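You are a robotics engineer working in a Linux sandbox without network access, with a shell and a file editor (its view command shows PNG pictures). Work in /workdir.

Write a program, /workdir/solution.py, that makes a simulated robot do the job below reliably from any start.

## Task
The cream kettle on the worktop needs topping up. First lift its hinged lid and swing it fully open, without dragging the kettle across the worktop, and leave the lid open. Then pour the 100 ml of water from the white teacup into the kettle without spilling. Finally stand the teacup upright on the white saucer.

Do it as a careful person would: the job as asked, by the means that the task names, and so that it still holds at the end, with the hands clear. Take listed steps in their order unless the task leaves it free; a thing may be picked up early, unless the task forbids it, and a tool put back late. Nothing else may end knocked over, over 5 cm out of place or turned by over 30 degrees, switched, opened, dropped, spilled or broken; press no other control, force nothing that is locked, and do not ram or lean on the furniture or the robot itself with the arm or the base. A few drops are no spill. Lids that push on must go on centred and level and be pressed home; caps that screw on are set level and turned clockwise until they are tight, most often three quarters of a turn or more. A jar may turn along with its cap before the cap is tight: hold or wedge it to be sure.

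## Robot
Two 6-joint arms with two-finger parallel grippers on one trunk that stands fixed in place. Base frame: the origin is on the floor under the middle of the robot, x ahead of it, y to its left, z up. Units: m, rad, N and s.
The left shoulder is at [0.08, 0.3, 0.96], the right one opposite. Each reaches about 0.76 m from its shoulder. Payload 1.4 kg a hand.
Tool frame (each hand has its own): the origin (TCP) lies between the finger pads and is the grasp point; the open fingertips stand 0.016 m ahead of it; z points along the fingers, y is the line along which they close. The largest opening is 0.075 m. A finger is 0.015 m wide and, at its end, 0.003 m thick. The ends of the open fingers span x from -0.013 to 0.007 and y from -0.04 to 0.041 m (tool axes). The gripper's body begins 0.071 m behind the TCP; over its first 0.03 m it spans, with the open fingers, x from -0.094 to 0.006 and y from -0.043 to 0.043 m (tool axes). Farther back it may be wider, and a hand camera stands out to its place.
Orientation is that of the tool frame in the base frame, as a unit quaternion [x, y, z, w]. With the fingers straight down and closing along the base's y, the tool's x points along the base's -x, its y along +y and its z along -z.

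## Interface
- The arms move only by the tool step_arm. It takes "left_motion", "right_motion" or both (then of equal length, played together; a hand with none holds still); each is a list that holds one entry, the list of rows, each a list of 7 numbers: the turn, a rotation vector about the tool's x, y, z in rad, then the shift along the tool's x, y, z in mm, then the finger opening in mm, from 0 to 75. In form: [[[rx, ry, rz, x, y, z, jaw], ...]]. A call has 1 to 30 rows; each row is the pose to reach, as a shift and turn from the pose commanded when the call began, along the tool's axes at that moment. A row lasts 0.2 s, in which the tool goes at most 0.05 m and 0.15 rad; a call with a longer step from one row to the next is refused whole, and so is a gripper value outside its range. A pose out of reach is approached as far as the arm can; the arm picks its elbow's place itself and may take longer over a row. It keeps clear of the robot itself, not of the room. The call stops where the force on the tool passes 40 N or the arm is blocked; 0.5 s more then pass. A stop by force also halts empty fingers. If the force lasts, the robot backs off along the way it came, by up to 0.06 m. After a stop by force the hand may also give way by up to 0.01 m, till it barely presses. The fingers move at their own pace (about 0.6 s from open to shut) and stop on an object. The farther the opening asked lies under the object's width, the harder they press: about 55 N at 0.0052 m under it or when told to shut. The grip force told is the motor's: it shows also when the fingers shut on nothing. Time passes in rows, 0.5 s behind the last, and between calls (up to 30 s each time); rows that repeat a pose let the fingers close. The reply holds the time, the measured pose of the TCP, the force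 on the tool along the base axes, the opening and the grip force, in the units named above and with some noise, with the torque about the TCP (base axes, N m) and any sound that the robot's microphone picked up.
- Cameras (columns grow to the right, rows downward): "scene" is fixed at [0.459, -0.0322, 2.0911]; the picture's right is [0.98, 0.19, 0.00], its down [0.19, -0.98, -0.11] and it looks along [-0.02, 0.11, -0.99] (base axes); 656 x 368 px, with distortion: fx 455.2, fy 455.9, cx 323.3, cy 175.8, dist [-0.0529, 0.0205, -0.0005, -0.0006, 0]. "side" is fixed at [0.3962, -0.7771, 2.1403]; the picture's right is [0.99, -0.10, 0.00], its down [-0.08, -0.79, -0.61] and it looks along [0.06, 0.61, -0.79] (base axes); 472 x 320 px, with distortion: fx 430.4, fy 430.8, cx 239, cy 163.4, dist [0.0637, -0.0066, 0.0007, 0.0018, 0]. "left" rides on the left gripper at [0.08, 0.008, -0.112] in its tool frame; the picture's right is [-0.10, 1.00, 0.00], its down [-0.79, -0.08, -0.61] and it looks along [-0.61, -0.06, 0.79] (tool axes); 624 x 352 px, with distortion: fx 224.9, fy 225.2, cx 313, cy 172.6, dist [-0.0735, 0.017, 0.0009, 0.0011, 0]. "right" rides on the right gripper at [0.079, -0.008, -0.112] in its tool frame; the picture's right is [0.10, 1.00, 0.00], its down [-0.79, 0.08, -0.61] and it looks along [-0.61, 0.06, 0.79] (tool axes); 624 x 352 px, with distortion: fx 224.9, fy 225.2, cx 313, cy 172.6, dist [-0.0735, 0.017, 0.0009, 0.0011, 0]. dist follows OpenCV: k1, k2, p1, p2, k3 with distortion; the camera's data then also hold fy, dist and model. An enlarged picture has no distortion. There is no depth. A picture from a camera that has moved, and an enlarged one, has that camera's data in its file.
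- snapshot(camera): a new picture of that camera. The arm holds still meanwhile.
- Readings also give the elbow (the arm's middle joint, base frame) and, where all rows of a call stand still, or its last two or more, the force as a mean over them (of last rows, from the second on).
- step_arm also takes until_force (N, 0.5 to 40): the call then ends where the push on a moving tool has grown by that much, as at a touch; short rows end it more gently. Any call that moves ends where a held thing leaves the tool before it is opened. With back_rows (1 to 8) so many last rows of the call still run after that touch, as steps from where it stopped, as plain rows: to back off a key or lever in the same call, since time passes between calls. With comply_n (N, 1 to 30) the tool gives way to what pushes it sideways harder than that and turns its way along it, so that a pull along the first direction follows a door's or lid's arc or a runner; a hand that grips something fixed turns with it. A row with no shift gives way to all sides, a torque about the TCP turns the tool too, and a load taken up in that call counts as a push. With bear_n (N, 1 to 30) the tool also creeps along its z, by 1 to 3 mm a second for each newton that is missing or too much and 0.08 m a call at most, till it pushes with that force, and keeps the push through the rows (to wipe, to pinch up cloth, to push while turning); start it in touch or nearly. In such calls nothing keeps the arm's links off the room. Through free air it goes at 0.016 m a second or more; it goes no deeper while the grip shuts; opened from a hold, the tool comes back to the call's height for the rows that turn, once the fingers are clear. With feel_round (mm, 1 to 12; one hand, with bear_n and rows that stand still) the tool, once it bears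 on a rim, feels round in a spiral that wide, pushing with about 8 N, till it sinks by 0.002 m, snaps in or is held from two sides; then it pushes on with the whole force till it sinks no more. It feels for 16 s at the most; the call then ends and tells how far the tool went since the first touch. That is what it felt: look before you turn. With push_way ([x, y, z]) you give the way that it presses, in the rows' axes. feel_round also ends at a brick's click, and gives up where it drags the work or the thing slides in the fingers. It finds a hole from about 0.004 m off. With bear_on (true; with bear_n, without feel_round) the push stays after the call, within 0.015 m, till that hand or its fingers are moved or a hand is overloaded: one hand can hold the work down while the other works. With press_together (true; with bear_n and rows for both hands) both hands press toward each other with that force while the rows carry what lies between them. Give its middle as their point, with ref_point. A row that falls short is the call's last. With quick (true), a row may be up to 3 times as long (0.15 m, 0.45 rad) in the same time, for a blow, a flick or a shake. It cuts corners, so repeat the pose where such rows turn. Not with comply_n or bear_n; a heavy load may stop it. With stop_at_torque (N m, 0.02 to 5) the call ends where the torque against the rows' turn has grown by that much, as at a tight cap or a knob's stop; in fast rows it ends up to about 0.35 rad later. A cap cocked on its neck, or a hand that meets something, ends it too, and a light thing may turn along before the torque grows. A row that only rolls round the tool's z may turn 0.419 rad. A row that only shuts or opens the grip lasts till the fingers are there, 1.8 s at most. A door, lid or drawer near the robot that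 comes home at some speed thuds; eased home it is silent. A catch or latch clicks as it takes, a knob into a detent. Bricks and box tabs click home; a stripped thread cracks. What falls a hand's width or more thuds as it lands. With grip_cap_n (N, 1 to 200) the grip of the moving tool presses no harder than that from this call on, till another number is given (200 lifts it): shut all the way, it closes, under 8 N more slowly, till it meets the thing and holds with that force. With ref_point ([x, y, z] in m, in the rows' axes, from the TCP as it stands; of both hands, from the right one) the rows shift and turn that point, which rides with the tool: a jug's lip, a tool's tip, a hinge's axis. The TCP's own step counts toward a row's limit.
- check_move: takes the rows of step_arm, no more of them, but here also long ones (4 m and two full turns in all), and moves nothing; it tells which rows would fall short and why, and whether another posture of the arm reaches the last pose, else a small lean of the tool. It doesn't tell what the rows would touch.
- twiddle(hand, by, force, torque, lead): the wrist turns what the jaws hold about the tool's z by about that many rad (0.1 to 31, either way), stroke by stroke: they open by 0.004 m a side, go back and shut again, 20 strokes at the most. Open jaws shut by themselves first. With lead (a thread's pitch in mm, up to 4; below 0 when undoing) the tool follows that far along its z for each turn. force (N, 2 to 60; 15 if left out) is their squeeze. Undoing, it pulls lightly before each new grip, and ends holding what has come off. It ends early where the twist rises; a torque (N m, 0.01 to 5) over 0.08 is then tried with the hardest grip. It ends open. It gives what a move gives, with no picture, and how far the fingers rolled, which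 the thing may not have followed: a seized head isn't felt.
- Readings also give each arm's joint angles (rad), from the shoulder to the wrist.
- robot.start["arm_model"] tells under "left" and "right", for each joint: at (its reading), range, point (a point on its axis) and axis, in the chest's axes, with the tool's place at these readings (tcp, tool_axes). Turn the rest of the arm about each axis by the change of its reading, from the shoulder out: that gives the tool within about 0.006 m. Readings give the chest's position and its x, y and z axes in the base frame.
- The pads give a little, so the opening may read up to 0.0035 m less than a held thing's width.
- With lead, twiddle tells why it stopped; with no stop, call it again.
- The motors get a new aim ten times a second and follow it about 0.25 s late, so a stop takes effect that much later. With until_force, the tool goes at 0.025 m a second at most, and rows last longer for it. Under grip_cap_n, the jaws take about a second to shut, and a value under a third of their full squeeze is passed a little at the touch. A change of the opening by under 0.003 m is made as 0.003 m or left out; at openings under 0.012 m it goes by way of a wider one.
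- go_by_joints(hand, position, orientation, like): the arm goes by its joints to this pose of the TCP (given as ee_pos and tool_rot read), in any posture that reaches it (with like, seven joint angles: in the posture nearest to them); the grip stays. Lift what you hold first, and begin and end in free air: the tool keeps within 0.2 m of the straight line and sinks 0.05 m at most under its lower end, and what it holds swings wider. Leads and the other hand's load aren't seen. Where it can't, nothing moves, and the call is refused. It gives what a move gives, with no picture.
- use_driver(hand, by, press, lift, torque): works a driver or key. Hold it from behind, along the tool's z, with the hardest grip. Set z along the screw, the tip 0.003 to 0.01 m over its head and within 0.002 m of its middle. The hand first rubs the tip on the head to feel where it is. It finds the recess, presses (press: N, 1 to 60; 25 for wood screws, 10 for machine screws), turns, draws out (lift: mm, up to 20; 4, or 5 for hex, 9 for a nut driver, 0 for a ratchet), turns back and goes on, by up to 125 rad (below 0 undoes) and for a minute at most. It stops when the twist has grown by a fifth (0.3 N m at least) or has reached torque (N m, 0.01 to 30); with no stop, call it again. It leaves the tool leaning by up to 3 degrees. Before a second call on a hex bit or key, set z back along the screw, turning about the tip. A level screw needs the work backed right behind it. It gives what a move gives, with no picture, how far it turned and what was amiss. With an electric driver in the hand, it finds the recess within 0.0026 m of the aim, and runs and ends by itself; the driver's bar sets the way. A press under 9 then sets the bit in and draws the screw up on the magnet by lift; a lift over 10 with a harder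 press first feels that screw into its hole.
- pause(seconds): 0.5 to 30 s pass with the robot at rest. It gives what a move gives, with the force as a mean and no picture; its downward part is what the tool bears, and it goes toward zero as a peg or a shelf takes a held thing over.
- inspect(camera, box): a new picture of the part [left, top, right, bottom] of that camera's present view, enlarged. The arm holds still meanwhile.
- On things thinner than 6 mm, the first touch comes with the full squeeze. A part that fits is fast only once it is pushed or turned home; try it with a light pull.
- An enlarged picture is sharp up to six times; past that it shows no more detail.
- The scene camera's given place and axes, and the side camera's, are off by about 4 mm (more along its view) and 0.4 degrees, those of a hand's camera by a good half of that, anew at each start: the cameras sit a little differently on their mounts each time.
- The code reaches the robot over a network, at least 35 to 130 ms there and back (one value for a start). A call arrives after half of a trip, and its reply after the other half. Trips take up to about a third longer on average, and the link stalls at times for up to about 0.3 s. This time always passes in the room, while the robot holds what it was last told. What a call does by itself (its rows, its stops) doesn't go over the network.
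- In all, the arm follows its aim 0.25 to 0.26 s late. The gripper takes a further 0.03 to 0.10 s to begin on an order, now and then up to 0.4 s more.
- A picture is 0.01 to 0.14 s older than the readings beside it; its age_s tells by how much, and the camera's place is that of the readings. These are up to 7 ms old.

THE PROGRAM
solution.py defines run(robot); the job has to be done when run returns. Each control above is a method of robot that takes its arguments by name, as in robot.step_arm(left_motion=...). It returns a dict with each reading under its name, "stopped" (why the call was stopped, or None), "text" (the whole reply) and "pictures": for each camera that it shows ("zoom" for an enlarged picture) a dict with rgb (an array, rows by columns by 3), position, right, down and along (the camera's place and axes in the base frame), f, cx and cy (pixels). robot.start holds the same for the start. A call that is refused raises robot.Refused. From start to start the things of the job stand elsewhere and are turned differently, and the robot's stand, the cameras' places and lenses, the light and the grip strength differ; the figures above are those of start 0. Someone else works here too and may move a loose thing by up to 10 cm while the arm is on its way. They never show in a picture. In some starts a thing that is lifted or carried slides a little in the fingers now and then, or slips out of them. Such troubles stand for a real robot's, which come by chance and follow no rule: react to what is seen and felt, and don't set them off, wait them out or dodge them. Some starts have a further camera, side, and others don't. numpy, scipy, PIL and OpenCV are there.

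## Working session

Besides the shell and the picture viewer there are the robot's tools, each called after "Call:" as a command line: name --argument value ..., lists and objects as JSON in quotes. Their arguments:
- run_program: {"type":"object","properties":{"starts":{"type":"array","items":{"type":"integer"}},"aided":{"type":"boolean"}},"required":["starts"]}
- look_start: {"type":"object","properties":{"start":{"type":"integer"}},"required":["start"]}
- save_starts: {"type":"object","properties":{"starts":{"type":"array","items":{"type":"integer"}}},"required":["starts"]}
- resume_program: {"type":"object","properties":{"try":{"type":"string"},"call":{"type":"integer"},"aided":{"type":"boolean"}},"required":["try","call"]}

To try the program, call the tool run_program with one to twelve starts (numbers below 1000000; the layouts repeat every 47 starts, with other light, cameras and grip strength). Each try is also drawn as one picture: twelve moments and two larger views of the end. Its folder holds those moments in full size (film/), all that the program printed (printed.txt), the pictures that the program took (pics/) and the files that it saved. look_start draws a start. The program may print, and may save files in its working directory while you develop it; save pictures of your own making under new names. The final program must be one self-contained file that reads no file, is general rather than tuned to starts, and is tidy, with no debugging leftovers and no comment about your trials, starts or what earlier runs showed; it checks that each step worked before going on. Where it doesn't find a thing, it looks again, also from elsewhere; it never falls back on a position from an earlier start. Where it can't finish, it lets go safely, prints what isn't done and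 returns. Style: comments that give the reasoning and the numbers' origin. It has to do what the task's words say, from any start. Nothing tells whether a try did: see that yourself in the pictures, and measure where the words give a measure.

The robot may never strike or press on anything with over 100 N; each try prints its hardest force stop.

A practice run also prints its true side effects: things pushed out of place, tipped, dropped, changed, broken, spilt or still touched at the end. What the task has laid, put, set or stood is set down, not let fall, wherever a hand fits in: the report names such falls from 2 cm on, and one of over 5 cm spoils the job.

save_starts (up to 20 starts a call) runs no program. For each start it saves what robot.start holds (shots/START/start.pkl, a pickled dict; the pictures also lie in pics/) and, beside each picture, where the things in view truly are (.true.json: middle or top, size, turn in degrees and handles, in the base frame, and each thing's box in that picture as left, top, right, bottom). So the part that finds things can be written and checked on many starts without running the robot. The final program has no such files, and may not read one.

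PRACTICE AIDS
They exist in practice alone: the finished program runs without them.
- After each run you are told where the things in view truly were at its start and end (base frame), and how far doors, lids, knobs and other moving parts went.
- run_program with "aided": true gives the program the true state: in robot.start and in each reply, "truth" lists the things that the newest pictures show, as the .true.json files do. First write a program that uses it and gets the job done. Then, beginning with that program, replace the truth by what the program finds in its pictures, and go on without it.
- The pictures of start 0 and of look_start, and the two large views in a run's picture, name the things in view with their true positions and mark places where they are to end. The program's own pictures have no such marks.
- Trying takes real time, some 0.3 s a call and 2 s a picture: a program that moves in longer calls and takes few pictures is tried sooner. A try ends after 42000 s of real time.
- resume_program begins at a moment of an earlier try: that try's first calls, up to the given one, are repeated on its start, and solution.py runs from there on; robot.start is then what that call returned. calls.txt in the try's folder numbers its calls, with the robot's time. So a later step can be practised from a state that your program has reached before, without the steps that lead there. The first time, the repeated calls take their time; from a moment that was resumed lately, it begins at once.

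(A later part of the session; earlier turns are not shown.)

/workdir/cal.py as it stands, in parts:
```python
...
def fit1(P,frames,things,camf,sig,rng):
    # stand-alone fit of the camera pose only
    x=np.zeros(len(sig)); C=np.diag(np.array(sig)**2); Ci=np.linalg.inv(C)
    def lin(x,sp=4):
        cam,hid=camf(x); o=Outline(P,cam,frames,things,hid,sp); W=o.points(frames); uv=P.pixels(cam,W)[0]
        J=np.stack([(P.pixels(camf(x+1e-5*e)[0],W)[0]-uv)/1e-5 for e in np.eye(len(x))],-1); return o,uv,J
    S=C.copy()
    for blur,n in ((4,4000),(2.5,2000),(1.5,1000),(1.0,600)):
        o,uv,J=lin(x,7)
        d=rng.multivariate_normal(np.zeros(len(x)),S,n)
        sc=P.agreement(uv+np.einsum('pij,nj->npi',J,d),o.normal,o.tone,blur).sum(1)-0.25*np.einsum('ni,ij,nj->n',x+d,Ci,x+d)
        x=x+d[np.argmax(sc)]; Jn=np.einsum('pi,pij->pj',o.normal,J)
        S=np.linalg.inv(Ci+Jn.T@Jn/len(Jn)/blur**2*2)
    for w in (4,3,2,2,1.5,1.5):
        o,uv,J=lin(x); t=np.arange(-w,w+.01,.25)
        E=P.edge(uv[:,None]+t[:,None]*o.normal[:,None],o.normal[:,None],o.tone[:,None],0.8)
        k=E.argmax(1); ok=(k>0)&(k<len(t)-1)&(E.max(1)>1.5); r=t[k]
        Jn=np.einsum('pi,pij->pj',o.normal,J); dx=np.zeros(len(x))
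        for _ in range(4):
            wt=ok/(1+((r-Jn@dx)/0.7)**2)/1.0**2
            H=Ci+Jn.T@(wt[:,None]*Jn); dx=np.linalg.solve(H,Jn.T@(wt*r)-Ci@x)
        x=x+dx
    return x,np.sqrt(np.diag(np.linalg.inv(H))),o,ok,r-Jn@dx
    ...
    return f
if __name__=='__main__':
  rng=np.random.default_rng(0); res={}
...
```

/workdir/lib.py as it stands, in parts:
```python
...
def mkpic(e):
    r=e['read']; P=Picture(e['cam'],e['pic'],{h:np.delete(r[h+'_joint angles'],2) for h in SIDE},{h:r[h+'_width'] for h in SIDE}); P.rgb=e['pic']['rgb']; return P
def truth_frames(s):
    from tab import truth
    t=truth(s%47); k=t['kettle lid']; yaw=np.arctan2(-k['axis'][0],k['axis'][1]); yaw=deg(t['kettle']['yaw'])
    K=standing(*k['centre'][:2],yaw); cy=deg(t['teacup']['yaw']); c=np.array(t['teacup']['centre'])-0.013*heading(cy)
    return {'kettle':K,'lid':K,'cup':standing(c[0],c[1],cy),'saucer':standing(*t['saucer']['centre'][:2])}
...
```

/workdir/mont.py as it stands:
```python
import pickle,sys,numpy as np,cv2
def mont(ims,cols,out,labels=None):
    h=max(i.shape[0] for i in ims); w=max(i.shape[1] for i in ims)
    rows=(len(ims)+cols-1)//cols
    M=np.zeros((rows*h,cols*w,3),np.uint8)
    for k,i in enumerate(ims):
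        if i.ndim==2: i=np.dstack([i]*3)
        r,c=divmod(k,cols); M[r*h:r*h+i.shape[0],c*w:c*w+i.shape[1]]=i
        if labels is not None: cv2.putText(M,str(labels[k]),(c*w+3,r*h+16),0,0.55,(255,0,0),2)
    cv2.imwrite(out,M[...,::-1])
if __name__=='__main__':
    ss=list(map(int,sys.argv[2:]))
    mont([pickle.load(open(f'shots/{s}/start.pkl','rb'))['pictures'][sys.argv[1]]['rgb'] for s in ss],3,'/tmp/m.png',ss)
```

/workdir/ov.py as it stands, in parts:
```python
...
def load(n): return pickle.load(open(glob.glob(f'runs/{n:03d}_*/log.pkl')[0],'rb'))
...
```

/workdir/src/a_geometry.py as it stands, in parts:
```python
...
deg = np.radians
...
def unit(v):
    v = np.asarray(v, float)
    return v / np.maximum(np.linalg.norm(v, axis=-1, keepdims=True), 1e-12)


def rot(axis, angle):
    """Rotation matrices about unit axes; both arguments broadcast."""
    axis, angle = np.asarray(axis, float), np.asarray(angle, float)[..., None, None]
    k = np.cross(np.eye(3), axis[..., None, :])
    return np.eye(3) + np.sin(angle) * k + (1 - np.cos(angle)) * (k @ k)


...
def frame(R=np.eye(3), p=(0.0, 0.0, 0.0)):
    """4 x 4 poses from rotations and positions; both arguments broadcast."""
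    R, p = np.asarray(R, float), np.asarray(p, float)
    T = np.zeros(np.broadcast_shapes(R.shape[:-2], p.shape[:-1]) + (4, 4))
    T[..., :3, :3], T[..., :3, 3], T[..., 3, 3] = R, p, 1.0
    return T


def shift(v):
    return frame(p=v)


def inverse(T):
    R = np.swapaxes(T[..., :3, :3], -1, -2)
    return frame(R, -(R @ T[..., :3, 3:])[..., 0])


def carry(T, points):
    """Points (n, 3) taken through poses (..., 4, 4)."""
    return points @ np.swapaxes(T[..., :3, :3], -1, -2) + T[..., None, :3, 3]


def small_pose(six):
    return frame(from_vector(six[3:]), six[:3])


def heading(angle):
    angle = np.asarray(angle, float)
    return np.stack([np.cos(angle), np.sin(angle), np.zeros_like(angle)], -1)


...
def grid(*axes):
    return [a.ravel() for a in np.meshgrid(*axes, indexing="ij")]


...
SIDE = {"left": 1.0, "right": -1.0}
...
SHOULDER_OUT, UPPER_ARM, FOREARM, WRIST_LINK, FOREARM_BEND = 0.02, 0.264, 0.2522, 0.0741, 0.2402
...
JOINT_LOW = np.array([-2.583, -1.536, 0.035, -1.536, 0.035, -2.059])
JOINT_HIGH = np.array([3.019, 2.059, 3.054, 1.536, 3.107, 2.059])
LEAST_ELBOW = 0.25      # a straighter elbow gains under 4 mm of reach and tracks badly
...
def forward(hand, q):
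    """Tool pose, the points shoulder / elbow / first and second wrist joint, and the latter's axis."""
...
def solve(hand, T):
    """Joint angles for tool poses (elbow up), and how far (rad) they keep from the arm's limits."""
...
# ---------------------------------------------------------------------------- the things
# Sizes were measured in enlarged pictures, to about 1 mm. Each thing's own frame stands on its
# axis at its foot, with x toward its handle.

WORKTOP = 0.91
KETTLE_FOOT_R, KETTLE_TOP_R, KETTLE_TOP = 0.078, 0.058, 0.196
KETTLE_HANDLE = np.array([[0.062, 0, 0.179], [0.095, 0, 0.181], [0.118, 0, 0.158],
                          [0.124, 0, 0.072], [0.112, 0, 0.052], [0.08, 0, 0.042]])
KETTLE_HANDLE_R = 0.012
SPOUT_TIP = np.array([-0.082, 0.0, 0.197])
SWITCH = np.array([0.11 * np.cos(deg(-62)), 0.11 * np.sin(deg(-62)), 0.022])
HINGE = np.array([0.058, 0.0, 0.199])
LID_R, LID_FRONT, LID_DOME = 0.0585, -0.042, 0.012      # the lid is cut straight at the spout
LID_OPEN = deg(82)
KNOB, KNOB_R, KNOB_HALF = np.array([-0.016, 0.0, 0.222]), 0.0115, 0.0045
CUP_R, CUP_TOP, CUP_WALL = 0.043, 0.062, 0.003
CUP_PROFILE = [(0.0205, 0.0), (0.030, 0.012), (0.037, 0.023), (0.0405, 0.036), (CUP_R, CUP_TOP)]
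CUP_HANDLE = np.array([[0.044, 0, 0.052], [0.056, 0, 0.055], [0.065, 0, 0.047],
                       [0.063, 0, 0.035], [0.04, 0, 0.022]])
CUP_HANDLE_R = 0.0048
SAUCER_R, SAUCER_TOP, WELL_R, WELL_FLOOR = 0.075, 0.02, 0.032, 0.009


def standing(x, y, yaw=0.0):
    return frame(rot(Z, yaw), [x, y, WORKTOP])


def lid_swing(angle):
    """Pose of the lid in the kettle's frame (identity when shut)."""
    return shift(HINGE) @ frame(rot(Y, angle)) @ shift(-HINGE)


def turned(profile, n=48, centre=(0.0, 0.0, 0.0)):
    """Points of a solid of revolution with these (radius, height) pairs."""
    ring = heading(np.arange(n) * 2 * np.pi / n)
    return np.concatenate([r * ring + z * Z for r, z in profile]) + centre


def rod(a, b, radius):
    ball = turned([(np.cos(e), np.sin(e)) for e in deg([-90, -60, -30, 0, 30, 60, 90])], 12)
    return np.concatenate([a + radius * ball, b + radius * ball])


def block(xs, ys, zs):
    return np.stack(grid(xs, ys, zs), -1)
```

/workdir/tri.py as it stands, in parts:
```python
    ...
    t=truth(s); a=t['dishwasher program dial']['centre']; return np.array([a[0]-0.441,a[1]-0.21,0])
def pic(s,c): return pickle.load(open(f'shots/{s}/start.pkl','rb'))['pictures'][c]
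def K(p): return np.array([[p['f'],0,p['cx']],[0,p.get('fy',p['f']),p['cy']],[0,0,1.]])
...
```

```bash
cd /workdir; python3 - <<'E'
import re
a=open('src/a_geometry.py').read()
i=a.index('WORKTOP = 0.91'); j=a.index('def standing')
a=a[:i]+'''WORKTOP = 0.91
KETTLE_FOOT_R, KETTLE_FOOT, KETTLE_TOP_R, KETTLE_TOP = 0.078, 0.0134, 0.059, 0.196
KETTLE_HANDLE = np.array([[0.063, 0, 0.177], [0.096, 0, 0.180], [0.113, 0, 0.173], [0.121, 0, 0.159],
                          [0.127, 0, 0.072], [0.1235, 0, 0.0575], [0.112, 0, 0.046], [0.081, 0, 0.036]])
KETTLE_HANDLE_R = 0.0113
SPOUT_TIP = np.array([-0.082, 0.0, 0.197])
SWITCH_YAW = deg(-60)
SWITCH = 0.1125 * heading(SWITCH_YAW) + 0.021 * Z
HINGE = np.array([0.058, 0.0, 0.199])
LID_R, LID_FRONT = 0.059, -0.042        # the lid is round, but cut straight at the spout
LID_PROFILE = [(0.058, 0.1955), (LID_R, 0.1994), (0.052, 0.2024), (0.04, 0.2045), (0.022, 0.2063), (0.0, 0.207)]
LID_OPEN = deg(82)
KNOB, KNOB_R, KNOB_HALF = np.array([-0.015, 0.0, 0.221]), 0.0117, 0.0043
CUP_R, CUP_TOP, CUP_WALL = 0.0427, 0.062, 0.003
CUP_PROFILE = [(0.022, 0.0), (0.0277, 0.010), (0.0344, 0.019), (0.0392, 0.029), (0.0412, 0.043), (CUP_R, CUP_TOP)]
CUP_HANDLE = np.array([[0.044, 0, 0.053], [0.055, 0, 0.055], [0.064, 0, 0.046], [0.063, 0, 0.034],
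                       [0.054, 0, 0.026], [0.035, 0, 0.018]])
CUP_HANDLE_R, CUP_HANDLE_HALF_WIDTH = 0.0035, 0.0056
SAUCER_R, SAUCER_TOP, WELL_R, WELL_FLOOR = 0.0747, 0.0185, 0.032, 0.009


'''+a[j:]
a=a.replace('''def rod(a, b, radius):
    ball = turned([(np.cos(e), np.sin(e)) for e in deg([-90, -60, -30, 0, 30, 60, 90])], 12)
    return np.concatenate([a + radius * ball, b + radius * ball])''','''def rod(a, b, radii):
    ball = turned([(np.cos(e), np.sin(e)) for e in deg([-90, -60, -30, 0, 30, 60, 90])], 12) * radii
    return np.concatenate([a + ball, b + ball])''')
open('src/a_geometry.py','w').write(a)
E
cat > src/b_sight.py <<'E'


# ---------------------------------------------------------------------------- seeing
# A thing is drawn as convex parts: (frame it rides on, tone, points). Its outline in a picture is
# where the tone changes, and a fit moves that outline onto the picture's edges. PLAIN parts (the
# shiny spout) and HIDDEN ones (the robot) only cover what lies behind them.

DARK, CREAM, WHITE, PLAIN, HIDDEN = 1, 2, 3, 4, 5


def model_parts():
    """For each thing, its round parts and those that tell how it is turned."""
    dome = turned(LID_PROFILE)
    cut = dome[:, 0] < LID_FRONT
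    dome[cut, 2] = np.minimum(dome[cut, 2], 0.2005)
    dome[cut, 0] = LID_FRONT
    head = turned([(0.009, -KNOB_HALF), (KNOB_R, -0.002), (KNOB_R, 0.002), (0.009, KNOB_HALF)], 24, KNOB)
    stem = turned([(0.005, -0.014), (0.005, -KNOB_HALF)], 12, KNOB)
    paddle = block((-0.0127, 0.0127), (-0.0127, 0.0127), (-0.002, 0.002)) @ rot(Z, -SWITCH_YAW) + SWITCH
    spout = np.array([SPOUT_TIP, [LID_FRONT, 0.04, KETTLE_TOP], [LID_FRONT, -0.04, KETTLE_TOP], [-0.06, 0, 0.17]])
    body = turned([(0.0776, KETTLE_FOOT), (0.0771, 0.03), (0.0687, 0.11), (KETTLE_TOP_R, KETTLE_TOP)])
    foot = turned([(KETTLE_FOOT_R - 0.0004, 0.0), (KETTLE_FOOT_R, KETTLE_FOOT)])
    saucer = turned([(0.04, 0.0), (SAUCER_R, SAUCER_TOP - 0.0015), (SAUCER_R, SAUCER_TOP - 0.0005)], 64)
    cup_bar = [CUP_HANDLE_R, CUP_HANDLE_HALF_WIDTH, CUP_HANDLE_R]
    round_parts = {"kettle": [("kettle", DARK, foot), ("kettle", CREAM, body), ("lid", DARK, dome)],
                   "cup": [("cup", WHITE, turned(CUP_PROFILE))],
                   "saucer": [("saucer", WHITE, saucer)]}
    others = {"kettle": [("kettle", PLAIN, spout), ("kettle", DARK, paddle), ("lid", DARK, head), ("lid", DARK, stem)]
              + [("kettle", DARK, rod(a, b, KETTLE_HANDLE_R)) for a, b in zip(KETTLE_HANDLE, KETTLE_HANDLE[1:])],
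              "cup": [("cup", WHITE, rod(a, b, cup_bar)) for a, b in zip(CUP_HANDLE, CUP_HANDLE[1:])],
              "saucer": []}
    return round_parts, {thing: round_parts[thing] + others[thing] for thing in others}


ROUND_PARTS, PARTS = model_parts()


def gripper_parts(jaw):
    """The gripper's convex parts in its tool frame, as measured in pictures."""
    parts = [block((-0.094, 0.006), (-0.043, 0.043), (-0.085, -0.062)),
             rod(np.array([-0.044, 0, -0.1]), np.array([-0.044, 0, -0.17]), 0.03)]
    for s in (1, -1):
        finger = np.concatenate([block((-0.009, 0.007), (0.0, 0.003), (0.017,)),
                                 block((-0.094, 0.007), (0.0, 0.026), (-0.05, -0.066))])
        parts.append((finger + [0, jaw / 2, 0]) * [1, s, 1])
    return parts


class Picture:
    """One picture with its camera's data and the readings of that moment."""

    def __init__(self, camera, data, joints, jaws):
        self.camera, self.joints, self.jaws = camera, joints, jaws
        self.pose = frame(np.array([data["right"], data["down"], data["along"]]).T, data["position"])
        self.focal = np.array([data["f"], data.get("fy", data["f"])])
        self.centre = np.array([data["cx"], data["cy"]])
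        self.dist = np.asarray(data.get("dist", np.zeros(5)), float)
        self.lab = cv2.cvtColor(np.asarray(data["rgb"], np.float32) / 255, cv2.COLOR_RGB2Lab)
        self.size = np.array(self.lab.shape[1::-1])
        # Worktop and walls fill most of any view, and the dark parts have under half their lightness.
        light = cv2.GaussianBlur(self.lab[..., 0], (0, 0), 0.8)
        self.paleness = np.clip((light / np.percentile(light, 80) - 0.5) / 0.2, 0, 1)[..., None]
        self.slopes = {}

    def pixels(self, pose, points):
        """Where points appear with the camera at pose (OpenCV's lens model), and their depth."""
        local = (points - pose[:3, 3]) @ pose[:3, :3]
        xy = local[..., :2] / np.maximum(local[..., 2:], 0.01)
        x, y = xy[..., 0], xy[..., 1]
        k1, k2, p1, p2, k3 = self.dist
        r2 = np.minimum(x * x + y * y, 4.0)     # the polynomial holds only within the field of view
        gain = 1 + r2 * (k1 + r2 * (k2 + r2 * k3))
        bent = np.stack([x * gain + 2 * p1 * x * y + p2 * (r2 + 2 * x * x),
                         y * gain + 2 * p2 * x * y + p1 * (r2 + 2 * y * y)], -1)
        return bent * self.focal + self.centre, local[..., 2]

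    def inside(self, uv, border=3):
        return ((uv >= border) & (uv <= self.size - 1 - border)).all(-1)

    def at(self, image, uv):
        """An image's values at uv, interpolated."""
        flat = uv.reshape(-1, 2).astype(np.float32)
        count = len(flat)
        flat = np.resize(flat, (count // 1024 + 1, 1024, 2))    # remap takes maps of limited width
        values = cv2.remap(image, flat, None, cv2.INTER_LINEAR, borderMode=cv2.BORDER_REPLICATE)
        return values.reshape(-1, image.shape[2])[:count].reshape(uv.shape[:-1] + image.shape[2:])

    def slope(self, blur):
        """Gradients of lightness and of yellowness, in units of the picture's own grain."""
        if blur not in self.slopes:
            layers = []
            for channel, least in ((0, 0.12), (2, 0.1)):
                smooth = cv2.GaussianBlur(self.lab[..., channel], (0, 0), blur)
                pair = np.stack(np.gradient(smooth)[::-1], -1)
                layers.append(pair / max(2 * np.percentile(np.abs(pair), 40), least / blur))
            self.slopes[blur] = np.concatenate(layers, -1).astype(np.float32)
        return self.slopes[blur]

    def edge(self, uv, normal, tone, blur):
        """Strength of the edge that a part of this tone would make at uv, less what runs across it."""
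        g = self.at(self.slope(blur), uv)
        light = g[..., 0] * normal[..., 0] + g[..., 1] * normal[..., 1]
        yellow = g[..., 2] * normal[..., 0] + g[..., 3] * normal[..., 1]
        across = np.abs(g[..., 0] * normal[..., 1] - g[..., 1] * normal[..., 0])
        strength = np.where(tone == DARK, (light - across) / 4,
                            np.where(tone == CREAM, -yellow, np.abs(light) - 2 * across))
        return np.maximum(strength, 0)

    def shade_fits(self, uv, normal, tone, blur):
        """From 0 to 1: whether it is as dark or as pale just inside the outline as the tone asks."""
        pale = self.at(self.paleness, uv - (1 + blur) * normal)[..., 0]
        return np.where(tone == DARK, 1 - 0.8 * pale, 0.2 + 0.8 * pale)

    def agreement(self, uv, normal, tone, blur):
        """From 0 to 1 for each outline point; capped, so that one hard edge can't outvote the rest."""
        strength = self.edge(uv, normal, tone, blur)
        return strength / (strength + 2.0) * self.shade_fits(uv, normal, tone, blur) * self.inside(uv)


class Outline:
    """The visible outline of some parts: the frame each point rides on, its place there, its look."""

    def __init__(self, picture, camera, frames, parts, hidden=(), spacing=4.0):
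        layers = [(name, tone, points, carry(frames[name], points)) for name, tone, points in parts]
        layers += [("", HIDDEN, None, points) for points in hidden]
        eye = camera[:3, 3]

        def distance(layer):
            # Parts stacked on one axis hide each other in the order of their height from the eye.
            points = layer[3]
            level = np.clip(eye[2], points[:, 2].min(), points[:, 2].max())
            return np.linalg.norm(np.r_[points[:, :2].mean(0), level] - eye)

        layers.sort(key=distance, reverse=True)
        labels = np.full(picture.size[::-1], -1, np.int16)
        drawn = []
        for index, (name, tone, points, world) in enumerate(layers):
            uv, depth = picture.pixels(camera, world)
            ahead = depth > 0.015
            if ahead.sum() < 3 or (tone != HIDDEN and not ahead.all()):
                continue
            uv = np.clip(uv[ahead], -2000, 2000)
            hull = cv2.convexHull(uv.astype(np.float32), returnPoints=False)[:, 0]
            cv2.fillConvexPoly(labels, np.round(uv[hull] * 8).astype(np.int32), index, shift=3)
            if tone >= PLAIN:
                cv2.polylines(labels, [np.round(uv[hull]).astype(np.int32)], True, index, 4)
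                continue
            ends = np.r_[hull, hull[0]]
            run = np.r_[0, np.cumsum(np.linalg.norm(np.diff(uv[ends], axis=0), axis=1))]
            steps = np.arange(0, run[-1], max(spacing, run[-1] / 150))
            local = np.stack([np.interp(steps, run, points[ends, k]) for k in range(3)], -1)
            way = unit(np.diff(uv[ends], axis=0))[np.searchsorted(run, steps, "right") - 1]
            drawn.append((index, name, tone, local, np.stack([way[:, 1], -way[:, 0]], -1)))

        self.labels, self.size = labels, picture.size
        self.tones = np.array([layer[1] for layer in layers] + [0])
        self.owners = np.array([layer[0] for layer in layers] + [""])
        columns = [(np.zeros(0, "U6"), np.zeros(0, int), np.zeros((0, 3)), np.zeros((0, 2)))]
        for index, name, tone, local, normal in drawn:
            uv = picture.pixels(camera, carry(frames[name], local))[0]
            within, beyond = self.label(uv - 1.5 * normal), self.label(uv + 2 * normal)
            behind = self.tones[beyond]
            shows = picture.inside(uv) & (within == index) & (behind < PLAIN)
            shows &= (behind != tone) | ((tone == WHITE) & (self.owners[beyond] != name))
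            shows &= behind != DARK
            count = shows.sum()
            columns.append((np.full(count, name), np.full(count, tone), local[shows], normal[shows]))
        self.rides, self.tone, self.local, self.normal = (np.concatenate(c) for c in zip(*columns))

    def label(self, uv):
        spot = np.clip(np.round(uv).astype(int), 0, self.size - 1)
        return self.labels[spot[..., 1], spot[..., 0]]

    def of(self, thing):
        return (self.rides == thing) | ((self.rides == "lid") & (thing == "kettle"))

    def points(self, frames):
        world = np.empty_like(self.local)
        for name in set(self.rides):
            mine = self.rides == name
            world[mine] = carry(frames[name], self.local[mine])
        return world


def six(across, up, lean, turn):
    """Spreads of a pose: level shift, upward shift, lean and turn about the upright."""
    return np.array([across, across, up, lean, lean, turn])


class Sight:
    """An iterated Kalman filter over the things' poses and the errors of the arms and cameras."""

    # Constant joint offsets, a shift at the arm's foot and one at the tool, and the elbow's sag
    # explain the hands' true poses to about 2 mm and 0.35 degrees; "play" stands for the rest and
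    # fades as the arm moves on. The cameras' spreads are those that the robot's description gives.
    PLAY = deg([0.15, 0.15, 0.2, 0.3, 0.3, 0.3])
    ARM_SPREADS = {"joints": deg([0.8, 1.0, 2.2, 3.5, 2.2, 3.0]), "foot": np.full(3, 0.012),
                   "tool": np.full(3, 0.004), "sag": deg([1.0]), "play": PLAY,
                   "mount": six(0.0015, 0.002, deg(0.25), deg(0.25))}
    FIXED_CAMERA = six(0.004, 0.007, deg(0.4), deg(0.4))

    def __init__(self):
        spreads = {thing: np.full(6, 1e-4) for thing in PARTS}
        spreads["lid"] = np.array([1e-3])
        spreads.update({camera: self.FIXED_CAMERA for camera in ("scene", "side")})
        spreads.update({(hand, k): v for hand in SIDE for k, v in self.ARM_SPREADS.items()})
        ends = np.cumsum([len(v) for v in spreads.values()])
        self.slot = {k: np.arange(e - len(v), e) for (k, v), e in zip(spreads.items(), ends)}
        self.mean = np.zeros(ends[-1])
        self.cov = np.diag(np.concatenate(list(spreads.values())) ** 2)
        self.base = {}          # the pose from which each known thing's six numbers count
        self.holder = None      # the hand whose tool frame carries the cup's base pose
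        self.seen_at = {}
        self.random = np.random.default_rng(0)

    # ---- what is known

    def reset(self, key, spread, value=0.0):
        i = self.slot[key]
        self.cov[i, :] = self.cov[:, i] = 0.0
        self.cov[i, i], self.mean[i] = np.square(spread), value

    def loosen(self, key, spread):
        i = self.slot[key]
        self.cov[i, i] += np.square(spread)

    def put(self, thing, pose, spread, holder=None):
        self.base[thing] = pose
        self.reset(thing, np.maximum(spread, 1e-4))
        if thing == "cup":
            self.holder = holder

    def spread(self, key):
        return np.sqrt(self.cov.diagonal()[self.slot[key]])

    @property
    def lid(self):
        return float(self.mean[self.slot["lid"]][0])

    def pose(self, thing, x=None):
        """A thing's pose in the base frame; for a held cup, in the holder's tool frame."""
        return self.base[thing] @ small_pose((self.mean if x is None else x)[self.slot[thing]])

    def offsets(self, hand, q, x):
        # The sag goes with the forearm's lever about the elbow.
        error = x[self.slot[hand, "joints"]] + x[self.slot[hand, "play"]] + np.zeros_like(q)
        error[..., 2] += x[self.slot[hand, "sag"]][0] * np.sin(q[..., 1] + q[..., 2] - FOREARM_BEND)
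        return error

    def arm(self, hand, q, x=None):
        """Like forward(), but where the arm truly is at these joint readings."""
        x = self.mean if x is None else x
        tool, joints, axis = forward(hand, q + self.offsets(hand, q, x))
        foot = x[self.slot[hand, "foot"]]
        return shift(foot) @ tool @ shift(x[self.slot[hand, "tool"]]), joints + foot, axis

    def readings_for(self, hand, T):
        """Like solve(), but the joint readings at which the tool truly has these poses."""
        x = self.mean
        q = solve(hand, shift(-x[self.slot[hand, "foot"]]) @ T @ shift(-x[self.slot[hand, "tool"]]))
        readings = q[0] - self.offsets(hand, q[0], x)
        room = np.minimum(readings - JOINT_LOW, JOINT_HIGH - readings).min(-1)
        return readings, np.minimum(np.minimum(room, q[1]), readings[..., 2] - FOREARM_BEND - LEAST_ELBOW)

    def frames(self, joints, x=None):
        x = self.mean if x is None else x
        frames = {thing: self.pose(thing, x) for thing in self.base}
        if "kettle" in frames:
            frames["lid"] = frames["kettle"] @ lid_swing(x[self.slot["lid"]][0])
        if self.holder:
            frames["cup"] = self.arm(self.holder, joints[self.holder], x)[0] @ frames["cup"]
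        return frames

    def camera(self, picture, x=None):
        x, name = self.mean if x is None else x, picture.camera
        if name not in SIDE:
            return picture.pose @ small_pose(x[self.slot[name]])
        q = picture.joints[name]
        mount = inverse(forward(name, q)[0]) @ picture.pose @ small_pose(x[self.slot[name, "mount"]])
        return self.arm(name, q, x)[0] @ mount

    def robot_parts(self, picture):
        parts = []
        for hand in SIDE:
            tool, joints, _ = self.arm(hand, picture.joints[hand])
            parts += [carry(tool, part) for part in gripper_parts(picture.jaws[hand])]
            if hand != picture.camera:
                parts += [rod(a, b, 0.045) for a, b in zip(joints, joints[1:])]
        return parts

    # ---- fitting

    def fade_play(self, picture):
        for hand in SIDE:
            q, i = picture.joints[hand], self.slot[hand, "play"]
            kept = np.exp(-np.linalg.norm(q - self.seen_at.get(hand, q)) / 0.8)
            self.mean[i] *= kept
            self.cov[i, :] *= kept
            self.cov[:, i] *= kept
            self.cov[i, i] += (1 - kept ** 2) * self.PLAY ** 2
            self.seen_at[hand] = q

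    def fit(self, picture, things):
        """Fit these things to a picture. Gives the new mean and covariance, and for each thing the
        share of its visible outline that lies on edges, with that outline's length in pixels."""
        self.fade_play(picture)
        keys = list(things) + ["lid"] * ("kettle" in things)
        keys += [picture.camera] if picture.camera not in SIDE else []
        for hand in sorted({picture.camera, self.holder if "cup" in things else None} & set(SIDE)):
            keys += [(hand, k) for k in self.ARM_SPREADS]
        active = np.concatenate([self.slot[k] for k in keys])
        prior = self.cov[np.ix_(active, active)]
        stiffness = np.linalg.inv(prior)
        gain = self.cov[:, active] @ stiffness
        hidden = self.robot_parts(picture)
        parts = [p for thing in things for p in PARTS[thing]]
        parts += [(n, PLAIN, p) for thing in self.base if thing not in things for n, _, p in PARTS[thing]]

        def linearise(change, spacing):
            x = self.mean + gain @ change
            outline = Outline(picture, self.camera(picture, x), self.frames(picture.joints, x), parts, hidden, spacing)

            def where(x):
                return picture.pixels(self.camera(picture, x), outline.points(self.frames(picture.joints, x)))

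            uv, depth = where(x)
            slopes = [(where(x + 1e-5 * (np.arange(len(x)) == i))[0] - uv) / 1e-5 for i in active]
            return outline, uv, picture.focal[0] / np.maximum(depth, 0.02) / 1000, np.stack(slopes, -1)

        # Coarse to fine: random draws from what is still possible, scored on blurred edges.
        change, cloud, nothing = np.zeros(len(active)), prior, (self.mean, self.cov, {t: (0.0, 0) for t in things})
        for blur, draws in ((4.0, 4000), (2.5, 2000), (1.5, 1000), (1.0, 600)):
            outline, uv, _, J = linearise(change, 6.0)
            if len(uv) < 10:
                return nothing
            tried = self.random.standard_normal((draws, len(active))) @ np.linalg.cholesky(cloud).T
            tried[0] = 0.0
            moved = uv + (tried @ J.reshape(-1, len(active)).T).reshape(draws, -1, 2)
            cost = (((change + tried) @ stiffness) * (change + tried)).sum(1)
            score = picture.agreement(moved, outline.normal, outline.tone, blur).sum(1)
            along = np.einsum("pi,pij->pj", outline.normal, J)
            pinned = np.linalg.inv(stiffness + 2 * along.T @ along / len(uv) / blur ** 2)
            # Only the part of a draw that shows in the picture counts; the rest is noise.
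            shown = tried - tried @ stiffness @ pinned if blur < 0 else tried
            best = np.argmax(score - 0.1 * cost)
            shows = along.T @ along
            change = np.linalg.solve(stiffness + shows, shows @ (change + shown[best]))
            cloud = (pinned + pinned.T) / 2

        # Then Gauss-Newton on the nearest edge along each point's normal. A point is good to half
        # a pixel or half a millimetre, and the errors of neighbouring points go together.
        for reach in (4.0, 3.0, 2.0, 2.0):
            outline, uv, per_mm, J = linearise(change, 4.0)
            if len(uv) < 10:
                return nothing
            noise = np.maximum(0.6, 0.5 * per_mm)
            offsets = noise[:, None] * np.linspace(-1.5, 1.5, 25) * reach
            normal, tone = outline.normal[:, None], outline.tone[:, None]
            strength = picture.edge(uv[:, None] + offsets[..., None] * normal, normal, tone, 0.8)
            peak = strength.argmax(1)
            miss = offsets[np.arange(len(uv)), peak]
            found = (peak > 0) & (peak < 24) & (strength.max(1) > 1.5)
            found &= picture.shade_fits(uv, outline.normal, outline.tone, 1.0) > 0.3
            along = np.einsum("pi,pij->pj", outline.normal, J)
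            step = np.zeros(len(active))
            for _ in range(4):
                weight = found / (1 + ((miss - along @ step) / noise) ** 2) / noise ** 2 / 6
                information = stiffness + along.T @ (weight[:, None] * along)
                step = np.linalg.solve(information, along.T @ (weight * miss) - stiffness @ change)
            change = change + step
        found &= np.abs(miss - along @ step) < 2 * noise
        cov = self.cov - gain @ (prior - np.linalg.inv(information)) @ gain.T
        support = {t: (found[outline.of(t)].sum() / max(outline.of(t).sum(), 1), 4 * outline.of(t).sum())
                   for t in things}
        self.last = (outline, found)
        return self.mean + gain @ change, (cov + cov.T) / 2, support

    # ---- searching

    def search(self, picture, thing, low, high, count=3):
        """The likeliest poses of a standing thing between two corners, best first, with scores."""
        camera, frames = self.camera(picture), self.frames(picture.joints)
        hidden = self.robot_parts(picture)
        hidden += [carry(frames[n], p) for other in self.base if other != thing and other != "saucer"
                   for n, _, p in PARTS[other]]

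        def scores(x, y, yaw, parts, shifts, blur):
            own = {thing: standing(x, y, yaw), "lid": standing(x, y, yaw) @ lid_swing(self.lid)}
            outline = Outline(picture, camera, own, parts, (), 4.0)
            if len(outline.local) < 10:
                return np.zeros(len(shifts))
            pick = np.linspace(0, len(outline.local) - 1, min(len(outline.local), 200)).astype(int)
            uv = picture.pixels(camera, outline.points(own)[pick] + shifts[:, None])[0]
            seen = picture.inside(uv) & (cover.label(uv) < 0)
            votes = picture.agreement(uv, outline.normal[pick], outline.tone[pick], blur) * seen
            # What is hidden neither counts for a place nor fully against it.
            return votes.sum(1) / (0.5 * seen.sum(1) + 0.5 * len(pick))

        cover = Outline(picture, camera, {}, [], hidden)
        middle = np.r_[(np.asarray(low) + high) / 2, WORKTOP]
        per_m = picture.focal[0] / np.linalg.norm(middle - camera[:3, 3])
        pace, tile = 0.003, 0.12
        blur = float(np.clip(np.round(per_m * pace * 0.6, 1), 1.0, 3.0))
        round_parts = [p for p in ROUND_PARTS[thing] if p[0] != "lid" or self.lid < deg(10)]
        shifts = block(*[np.arange(-tile / 2, tile / 2, pace)] * 2, (0.0,))
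        spots, marks = [], []
        for x, y in zip(*grid(*(np.arange(a + tile / 2, b + tile / 2, tile) for a, b in zip(low, high)))):
            spots.append(shifts[:, :2] + [x, y])
            marks.append(scores(x, y, 0.0, round_parts, shifts, blur))
        spots, marks = np.concatenate(spots), np.concatenate(marks)
        marks[(spots > high).any(1)] = 0.0
        results = []
        near = block(*[np.arange(-0.006, 0.0061, 0.0015)] * 2, (0.0,))
        yaws = deg(np.arange(0, 360, 6)) if len(PARTS[thing]) > 1 else [0.0]
        for _ in range(count):
            spot = spots[marks.argmax()]
            marks[np.linalg.norm(spots - spot, axis=1) < 0.025] = 0.0
            table = np.array([scores(*spot, yaw, PARTS[thing], near, blur) for yaw in yaws])
            i, j = np.unravel_index(table.argmax(), table.shape)
            results.append((table[i, j], standing(*(spot + near[j, :2]), yaws[i])))
        return sorted(results, key=lambda result: -result[0])
E
cat > t_search.py <<'E'
from lib import *
import sys,time
def startpic(s,c):
    d=pickle.load(open(f'shots/{s}/start.pkl','rb')); return mkpic(dict(cam=c,pic=d['pictures'][c],read=d))
def yaw(T): return np.arctan2(T[1,0],T[0,0])
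if __name__=='__main__':
  for s in range(int(sys.argv[1]),int(sys.argv[2])):
    P=startpic(s,sys.argv[3]); F=truth_frames(s); S=Sight(); o='%2d'%s; t0=time.time()
    for th in PARTS:
        r=S.search(P,th,(0.33,-0.58),(0.84,0.56)); T=r[0][1]; e=np.linalg.norm((T-F[th])[:2,3]); dy=np.degrees(yaw(inverse(T)@F[th]))
        o+=' | %s %.2f/%.2f %3d %4d%s'%(th[0],r[0][0],r[1][0],e*1000,dy*(th!='saucer'),'*' if e>.03 else ' ')
        S.put(th,T,six(.005,0,0,.1))
    print(o,'%.0fs'%(time.time()-t0))
E
export OMP_NUM_THREADS=1; (python3 t_search.py 0 30 scene > /tmp/a.txt &  python3 t_search.py 30 60 scene > /tmp/b.txt; wait); paste /tmp/a.txt /tmp/b.txt
```

```text
 0 | k 0.61/0.36  11    1  | c 0.66/0.47  11  -28  | s 0.83/0.41  10    0  3s	30 | k 0.70/0.41   8    1  | c 0.68/0.50  17   -5  | s 0.84/0.37   9    0  3s
 1 | k 0.67/0.30   6   -1  | c 0.54/0.36   6   -5  | s 0.53/0.29   7    0  3s	31 | k 0.72/0.63   4    0  | c 0.67/0.49  10  -14  | s 0.82/0.49   6    0  3s
 2 | k 0.72/0.26   8    0  | c 0.61/0.59 318  -57* | s 0.87/0.43   7    0  3s	32 | k 0.64/0.48   2    0  | c 0.66/0.47   2    0  | s 0.87/0.36   3    0  3s
 3 | k 0.78/0.47   3    3  | c 0.57/0.41   2  173  | s 0.80/0.35   8    0  2s	33 | k 0.74/0.31   9   -2  | c 0.57/0.52   7  177  | s 0.79/0.43   3    0  2s
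 4 | k 0.61/0.41   6    3  | c 0.51/0.43  19  120  | s 0.80/0.37   9    0  3s	34 | k 0.71/0.46  13   -2  | c 0.76/0.57  13 -178  | s 0.78/0.37   8    0  3s
 5 | k 0.72/0.47  15   -1  | c 0.76/0.53   8   27  | s 0.53/0.40   8    0  3s	35 | k 0.73/0.35   4   -1  | c 0.63/0.57  10   -1  | s 0.70/0.39   6    0  3s
 6 | k 0.68/0.43   4    3  | c 0.71/0.50   9  -12  | s 0.90/0.31   4    0  3s	36 | k 0.62/0.39   5    0  | c 0.69/0.50   4    0  | s 0.73/0.31   1    0  3s
 7 | k 0.66/0.49   3    0  | c 0.65/0.41   2   -6  | s 0.83/0.46   0    0  3s	37 | k 0.65/0.35  11    3  | c 0.78/0.56  12    2  | s 0.86/0.38  14    0  3s
 8 | k 0.70/0.34   3    1  | c 0.65/0.43   5    0  | s 0.88/0.40   6    0  3s	38 | k 0.64/0.31   4    3  | c 0.77/0.63   3    4  | s 0.77/0.46   3    0  3s
 9 | k 0.80/0.34   6    2  | c 0.57/0.42   8  -18  | s 0.85/0.35   4    0  3s	39 | k 0.70/0.35   9   -2  | c 0.68/0.49   4  134  | s 0.86/0.40   9    0  3s
10 | k 0.68/0.34   6   -3  | c 0.67/0.48   3    1  | s 0.67/0.41   3    0  3s	40 | k 0.57/0.43   8   -2  | c 0.59/0.58 691 -155* | s 0.81/0.35   3    0  3s
11 | k 0.74/0.42   3    1  | c 0.51/0.50   2    6  | s 0.75/0.29   4    0  3s	41 | k 0.77/0.39   6   -2  | c 0.62/0.42   5    3  | s 0.74/0.40   2    0  3s
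12 | k 0.73/0.39   7    2  | c 0.62/0.48   6  -11  | s 0.70/0.34   7    0  3s	42 | k 0.72/0.37   4    2  | c 0.68/0.57 367  160* | s 0.81/0.44   2    0  3s
13 | k 0.71/0.37  10    1  | c 0.72/0.46  11   39  | s 0.82/0.45  15    0  3s	43 | k 0.72/0.32   7    0  | c 0.54/0.38  16    3  | s 0.81/0.32   8    0  3s
14 | k 0.61/0.41  10    1  | c 0.60/0.46  14    5  | s 0.73/0.34  11    0  3s	44 | k 0.59/0.29   2   -2  | c 0.51/0.33   4    2  | s 0.63/0.25   5    0  3s
15 | k 0.62/0.44  17   -1  | c 0.65/0.41  16   46  | s 0.77/0.33  20    0  3s	45 | k 0.67/0.24   7    2  | c 0.49/0.48   9  -90  | s 0.76/0.30   3    0  3s
16 | k 0.65/0.50   6    3  | c 0.45/0.39   8 -114  | s 0.79/0.48   4    0  3s	46 | k 0.79/0.30   2   -1  | c 0.54/0.44  15  -15  | s 0.86/0.37   4    0  3s
17 | k 0.65/0.25   8    2  | c 0.45/0.45   6   -2  | s 0.63/0.29  10    0  3s	47 | k 0.61/0.46   6    1  | c 0.55/0.38   8  -17  | s 0.76/0.32   8    0  3s
18 | k 0.64/0.46   7    2  | c 0.61/0.48   9   13  | s 0.70/0.60   9    0  2s	48 | k 0.76/0.42   8   -1  | c 0.61/0.46  18    1  | s 0.57/0.48   8    0  3s
19 | k 0.64/0.35  13   -2  | c 0.53/0.45  16    4  | s 0.71/0.35  10    0  3s	49 | k 0.71/0.29   7    0  | c 0.65/0.61 322  -45* | s 0.89/0.46   8    0  3s
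20 | k 0.75/0.48   7    1  | c 0.60/0.42   9  127  | s 0.77/0.45  11    0  3s	50 | k 0.70/0.41   3    3  | c 0.60/0.47   4  -24  | s 0.72/0.32   6    0  2s
21 | k 0.80/0.57   4    0  | c 0.65/0.59   6  -63  | s 0.81/0.37   3    0  3s	51 | k 0.70/0.53   6    3  | c 0.60/0.49   4  144  | s 0.87/0.39   1    0  3s
22 | k 0.74/0.54  11   -3  | c 0.70/0.52  14    7  | s 0.58/0.47   9    0  3s	52 | k 0.75/0.43  12   -1  | c 0.77/0.52  11    9  | s 0.54/0.36   8    0  3s
23 | k 0.83/0.40   6    2  | c 0.53/0.44   9   11  | s 0.58/0.40   8    0  3s	53 | k 0.57/0.32   9    3  | c 0.44/0.41  12    5  | s 0.77/0.28   7    0  3s
24 | k 0.57/0.25   3   -2  | c 0.64/0.47   6  124  | s 0.70/0.35   8    0  3s	54 | k 0.70/0.65   4    0  | c 0.71/0.46  10   -6  | s 0.89/0.38   6    0  3s
25 | k 0.60/0.30  16    3  | c 0.63/0.43  21   79  | s 0.64/0.34  19    0  3s	55 | k 0.69/0.46   1    1  | c 0.63/0.44   5 -126  | s 0.89/0.39   4    0  3s
26 | k 0.73/0.38   6   -3  | c 0.79/0.66 732 -122* | s 0.88/0.50   5    0  3s	56 | k 0.65/0.57   0    2  | c 0.65/0.51   1   10  | s 0.87/0.44   4    0  3s
27 | k 0.78/0.34   7    0  | c 0.49/0.49   7 -135  | s 0.83/0.36  12    0  3s	57 | k 0.59/0.27   3    2  | c 0.63/0.37   5  -16  | s 0.59/0.58   2    0  3s
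28 | k 0.65/0.40  13   -3  | c 0.64/0.42  12  158  | s 0.62/0.35   8    0  3s	58 | k 0.75/0.34   5    1  | c 0.59/0.58   3   12  | s 0.84/0.36   1    0  3s
29 | k 0.76/0.27   8   -2  | c 0.60/0.41   6    4  | s 0.88/0.35   8    0  3s	59 | k 0.65/0.28   8    2  | c 0.61/0.36   6    0  | s 0.68/0.34   7    0  2s
```

```bash
cd /workdir; python3 - <<'E'
from t_search import *
for cam in ('scene','side'):
  R=[]
  for s in range(60):
    P=startpic(s,cam); F=truth_frames(s); S=Sight(); S.put('cup',F['cup'],six(.008,0,0,.05)); 
    m,c,sup=S.fit(P,['cup']); S.mean=m
    if sup['cup'][1]<60 and cam=='scene': continue
    C=S.pose('cup'); cm=S.camera(P); eye=carry(inverse(C),cm[None,:3,3])[0]
    # the point of the water's plane seen through the mouth, a little toward the eye
    w=carry(C,turned([(0.012,0.05)],8)); o=carry(C,turned([(0.075,0.03)],16))
    a=np.median(P.at(P.lab,P.pixels(cm,w)[0]),0); b=np.median(P.at(P.lab,P.pixels(cm,o)[0]),0); R.append(np.r_[a[0]/b[0],a[1:]-b[1:],sup['cup'][0]])
  print(cam,len(R)); print(np.round(np.percentile(R,[0,5,25,50,75,95,100],axis=0),2))
E
```

```text
scene 60
[[ 0.64 -6.12 -3.36  0.25]
 [ 0.67 -5.98 -2.66  0.38]
 [ 0.7  -5.17 -2.07  0.48]
 [ 0.72 -4.68 -1.47  0.59]
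 [ 0.74 -4.35 -0.72  0.67]
 [ 0.78 -3.55 -0.02  0.77]
 [ 0.79 -2.89  1.7   0.81]]
side 60
[[ 0.54 -5.73 -2.26  0.  ]
 [ 0.68 -5.32 -1.94  0.  ]
 [ 0.74 -4.46 -1.11  0.53]
 [ 0.77 -3.84 -0.5   0.63]
 [ 0.79 -3.13  0.3   0.71]
 [ 0.84 -2.41  1.22  0.8 ]
 [ 0.93 -1.    8.37  0.89]]
```

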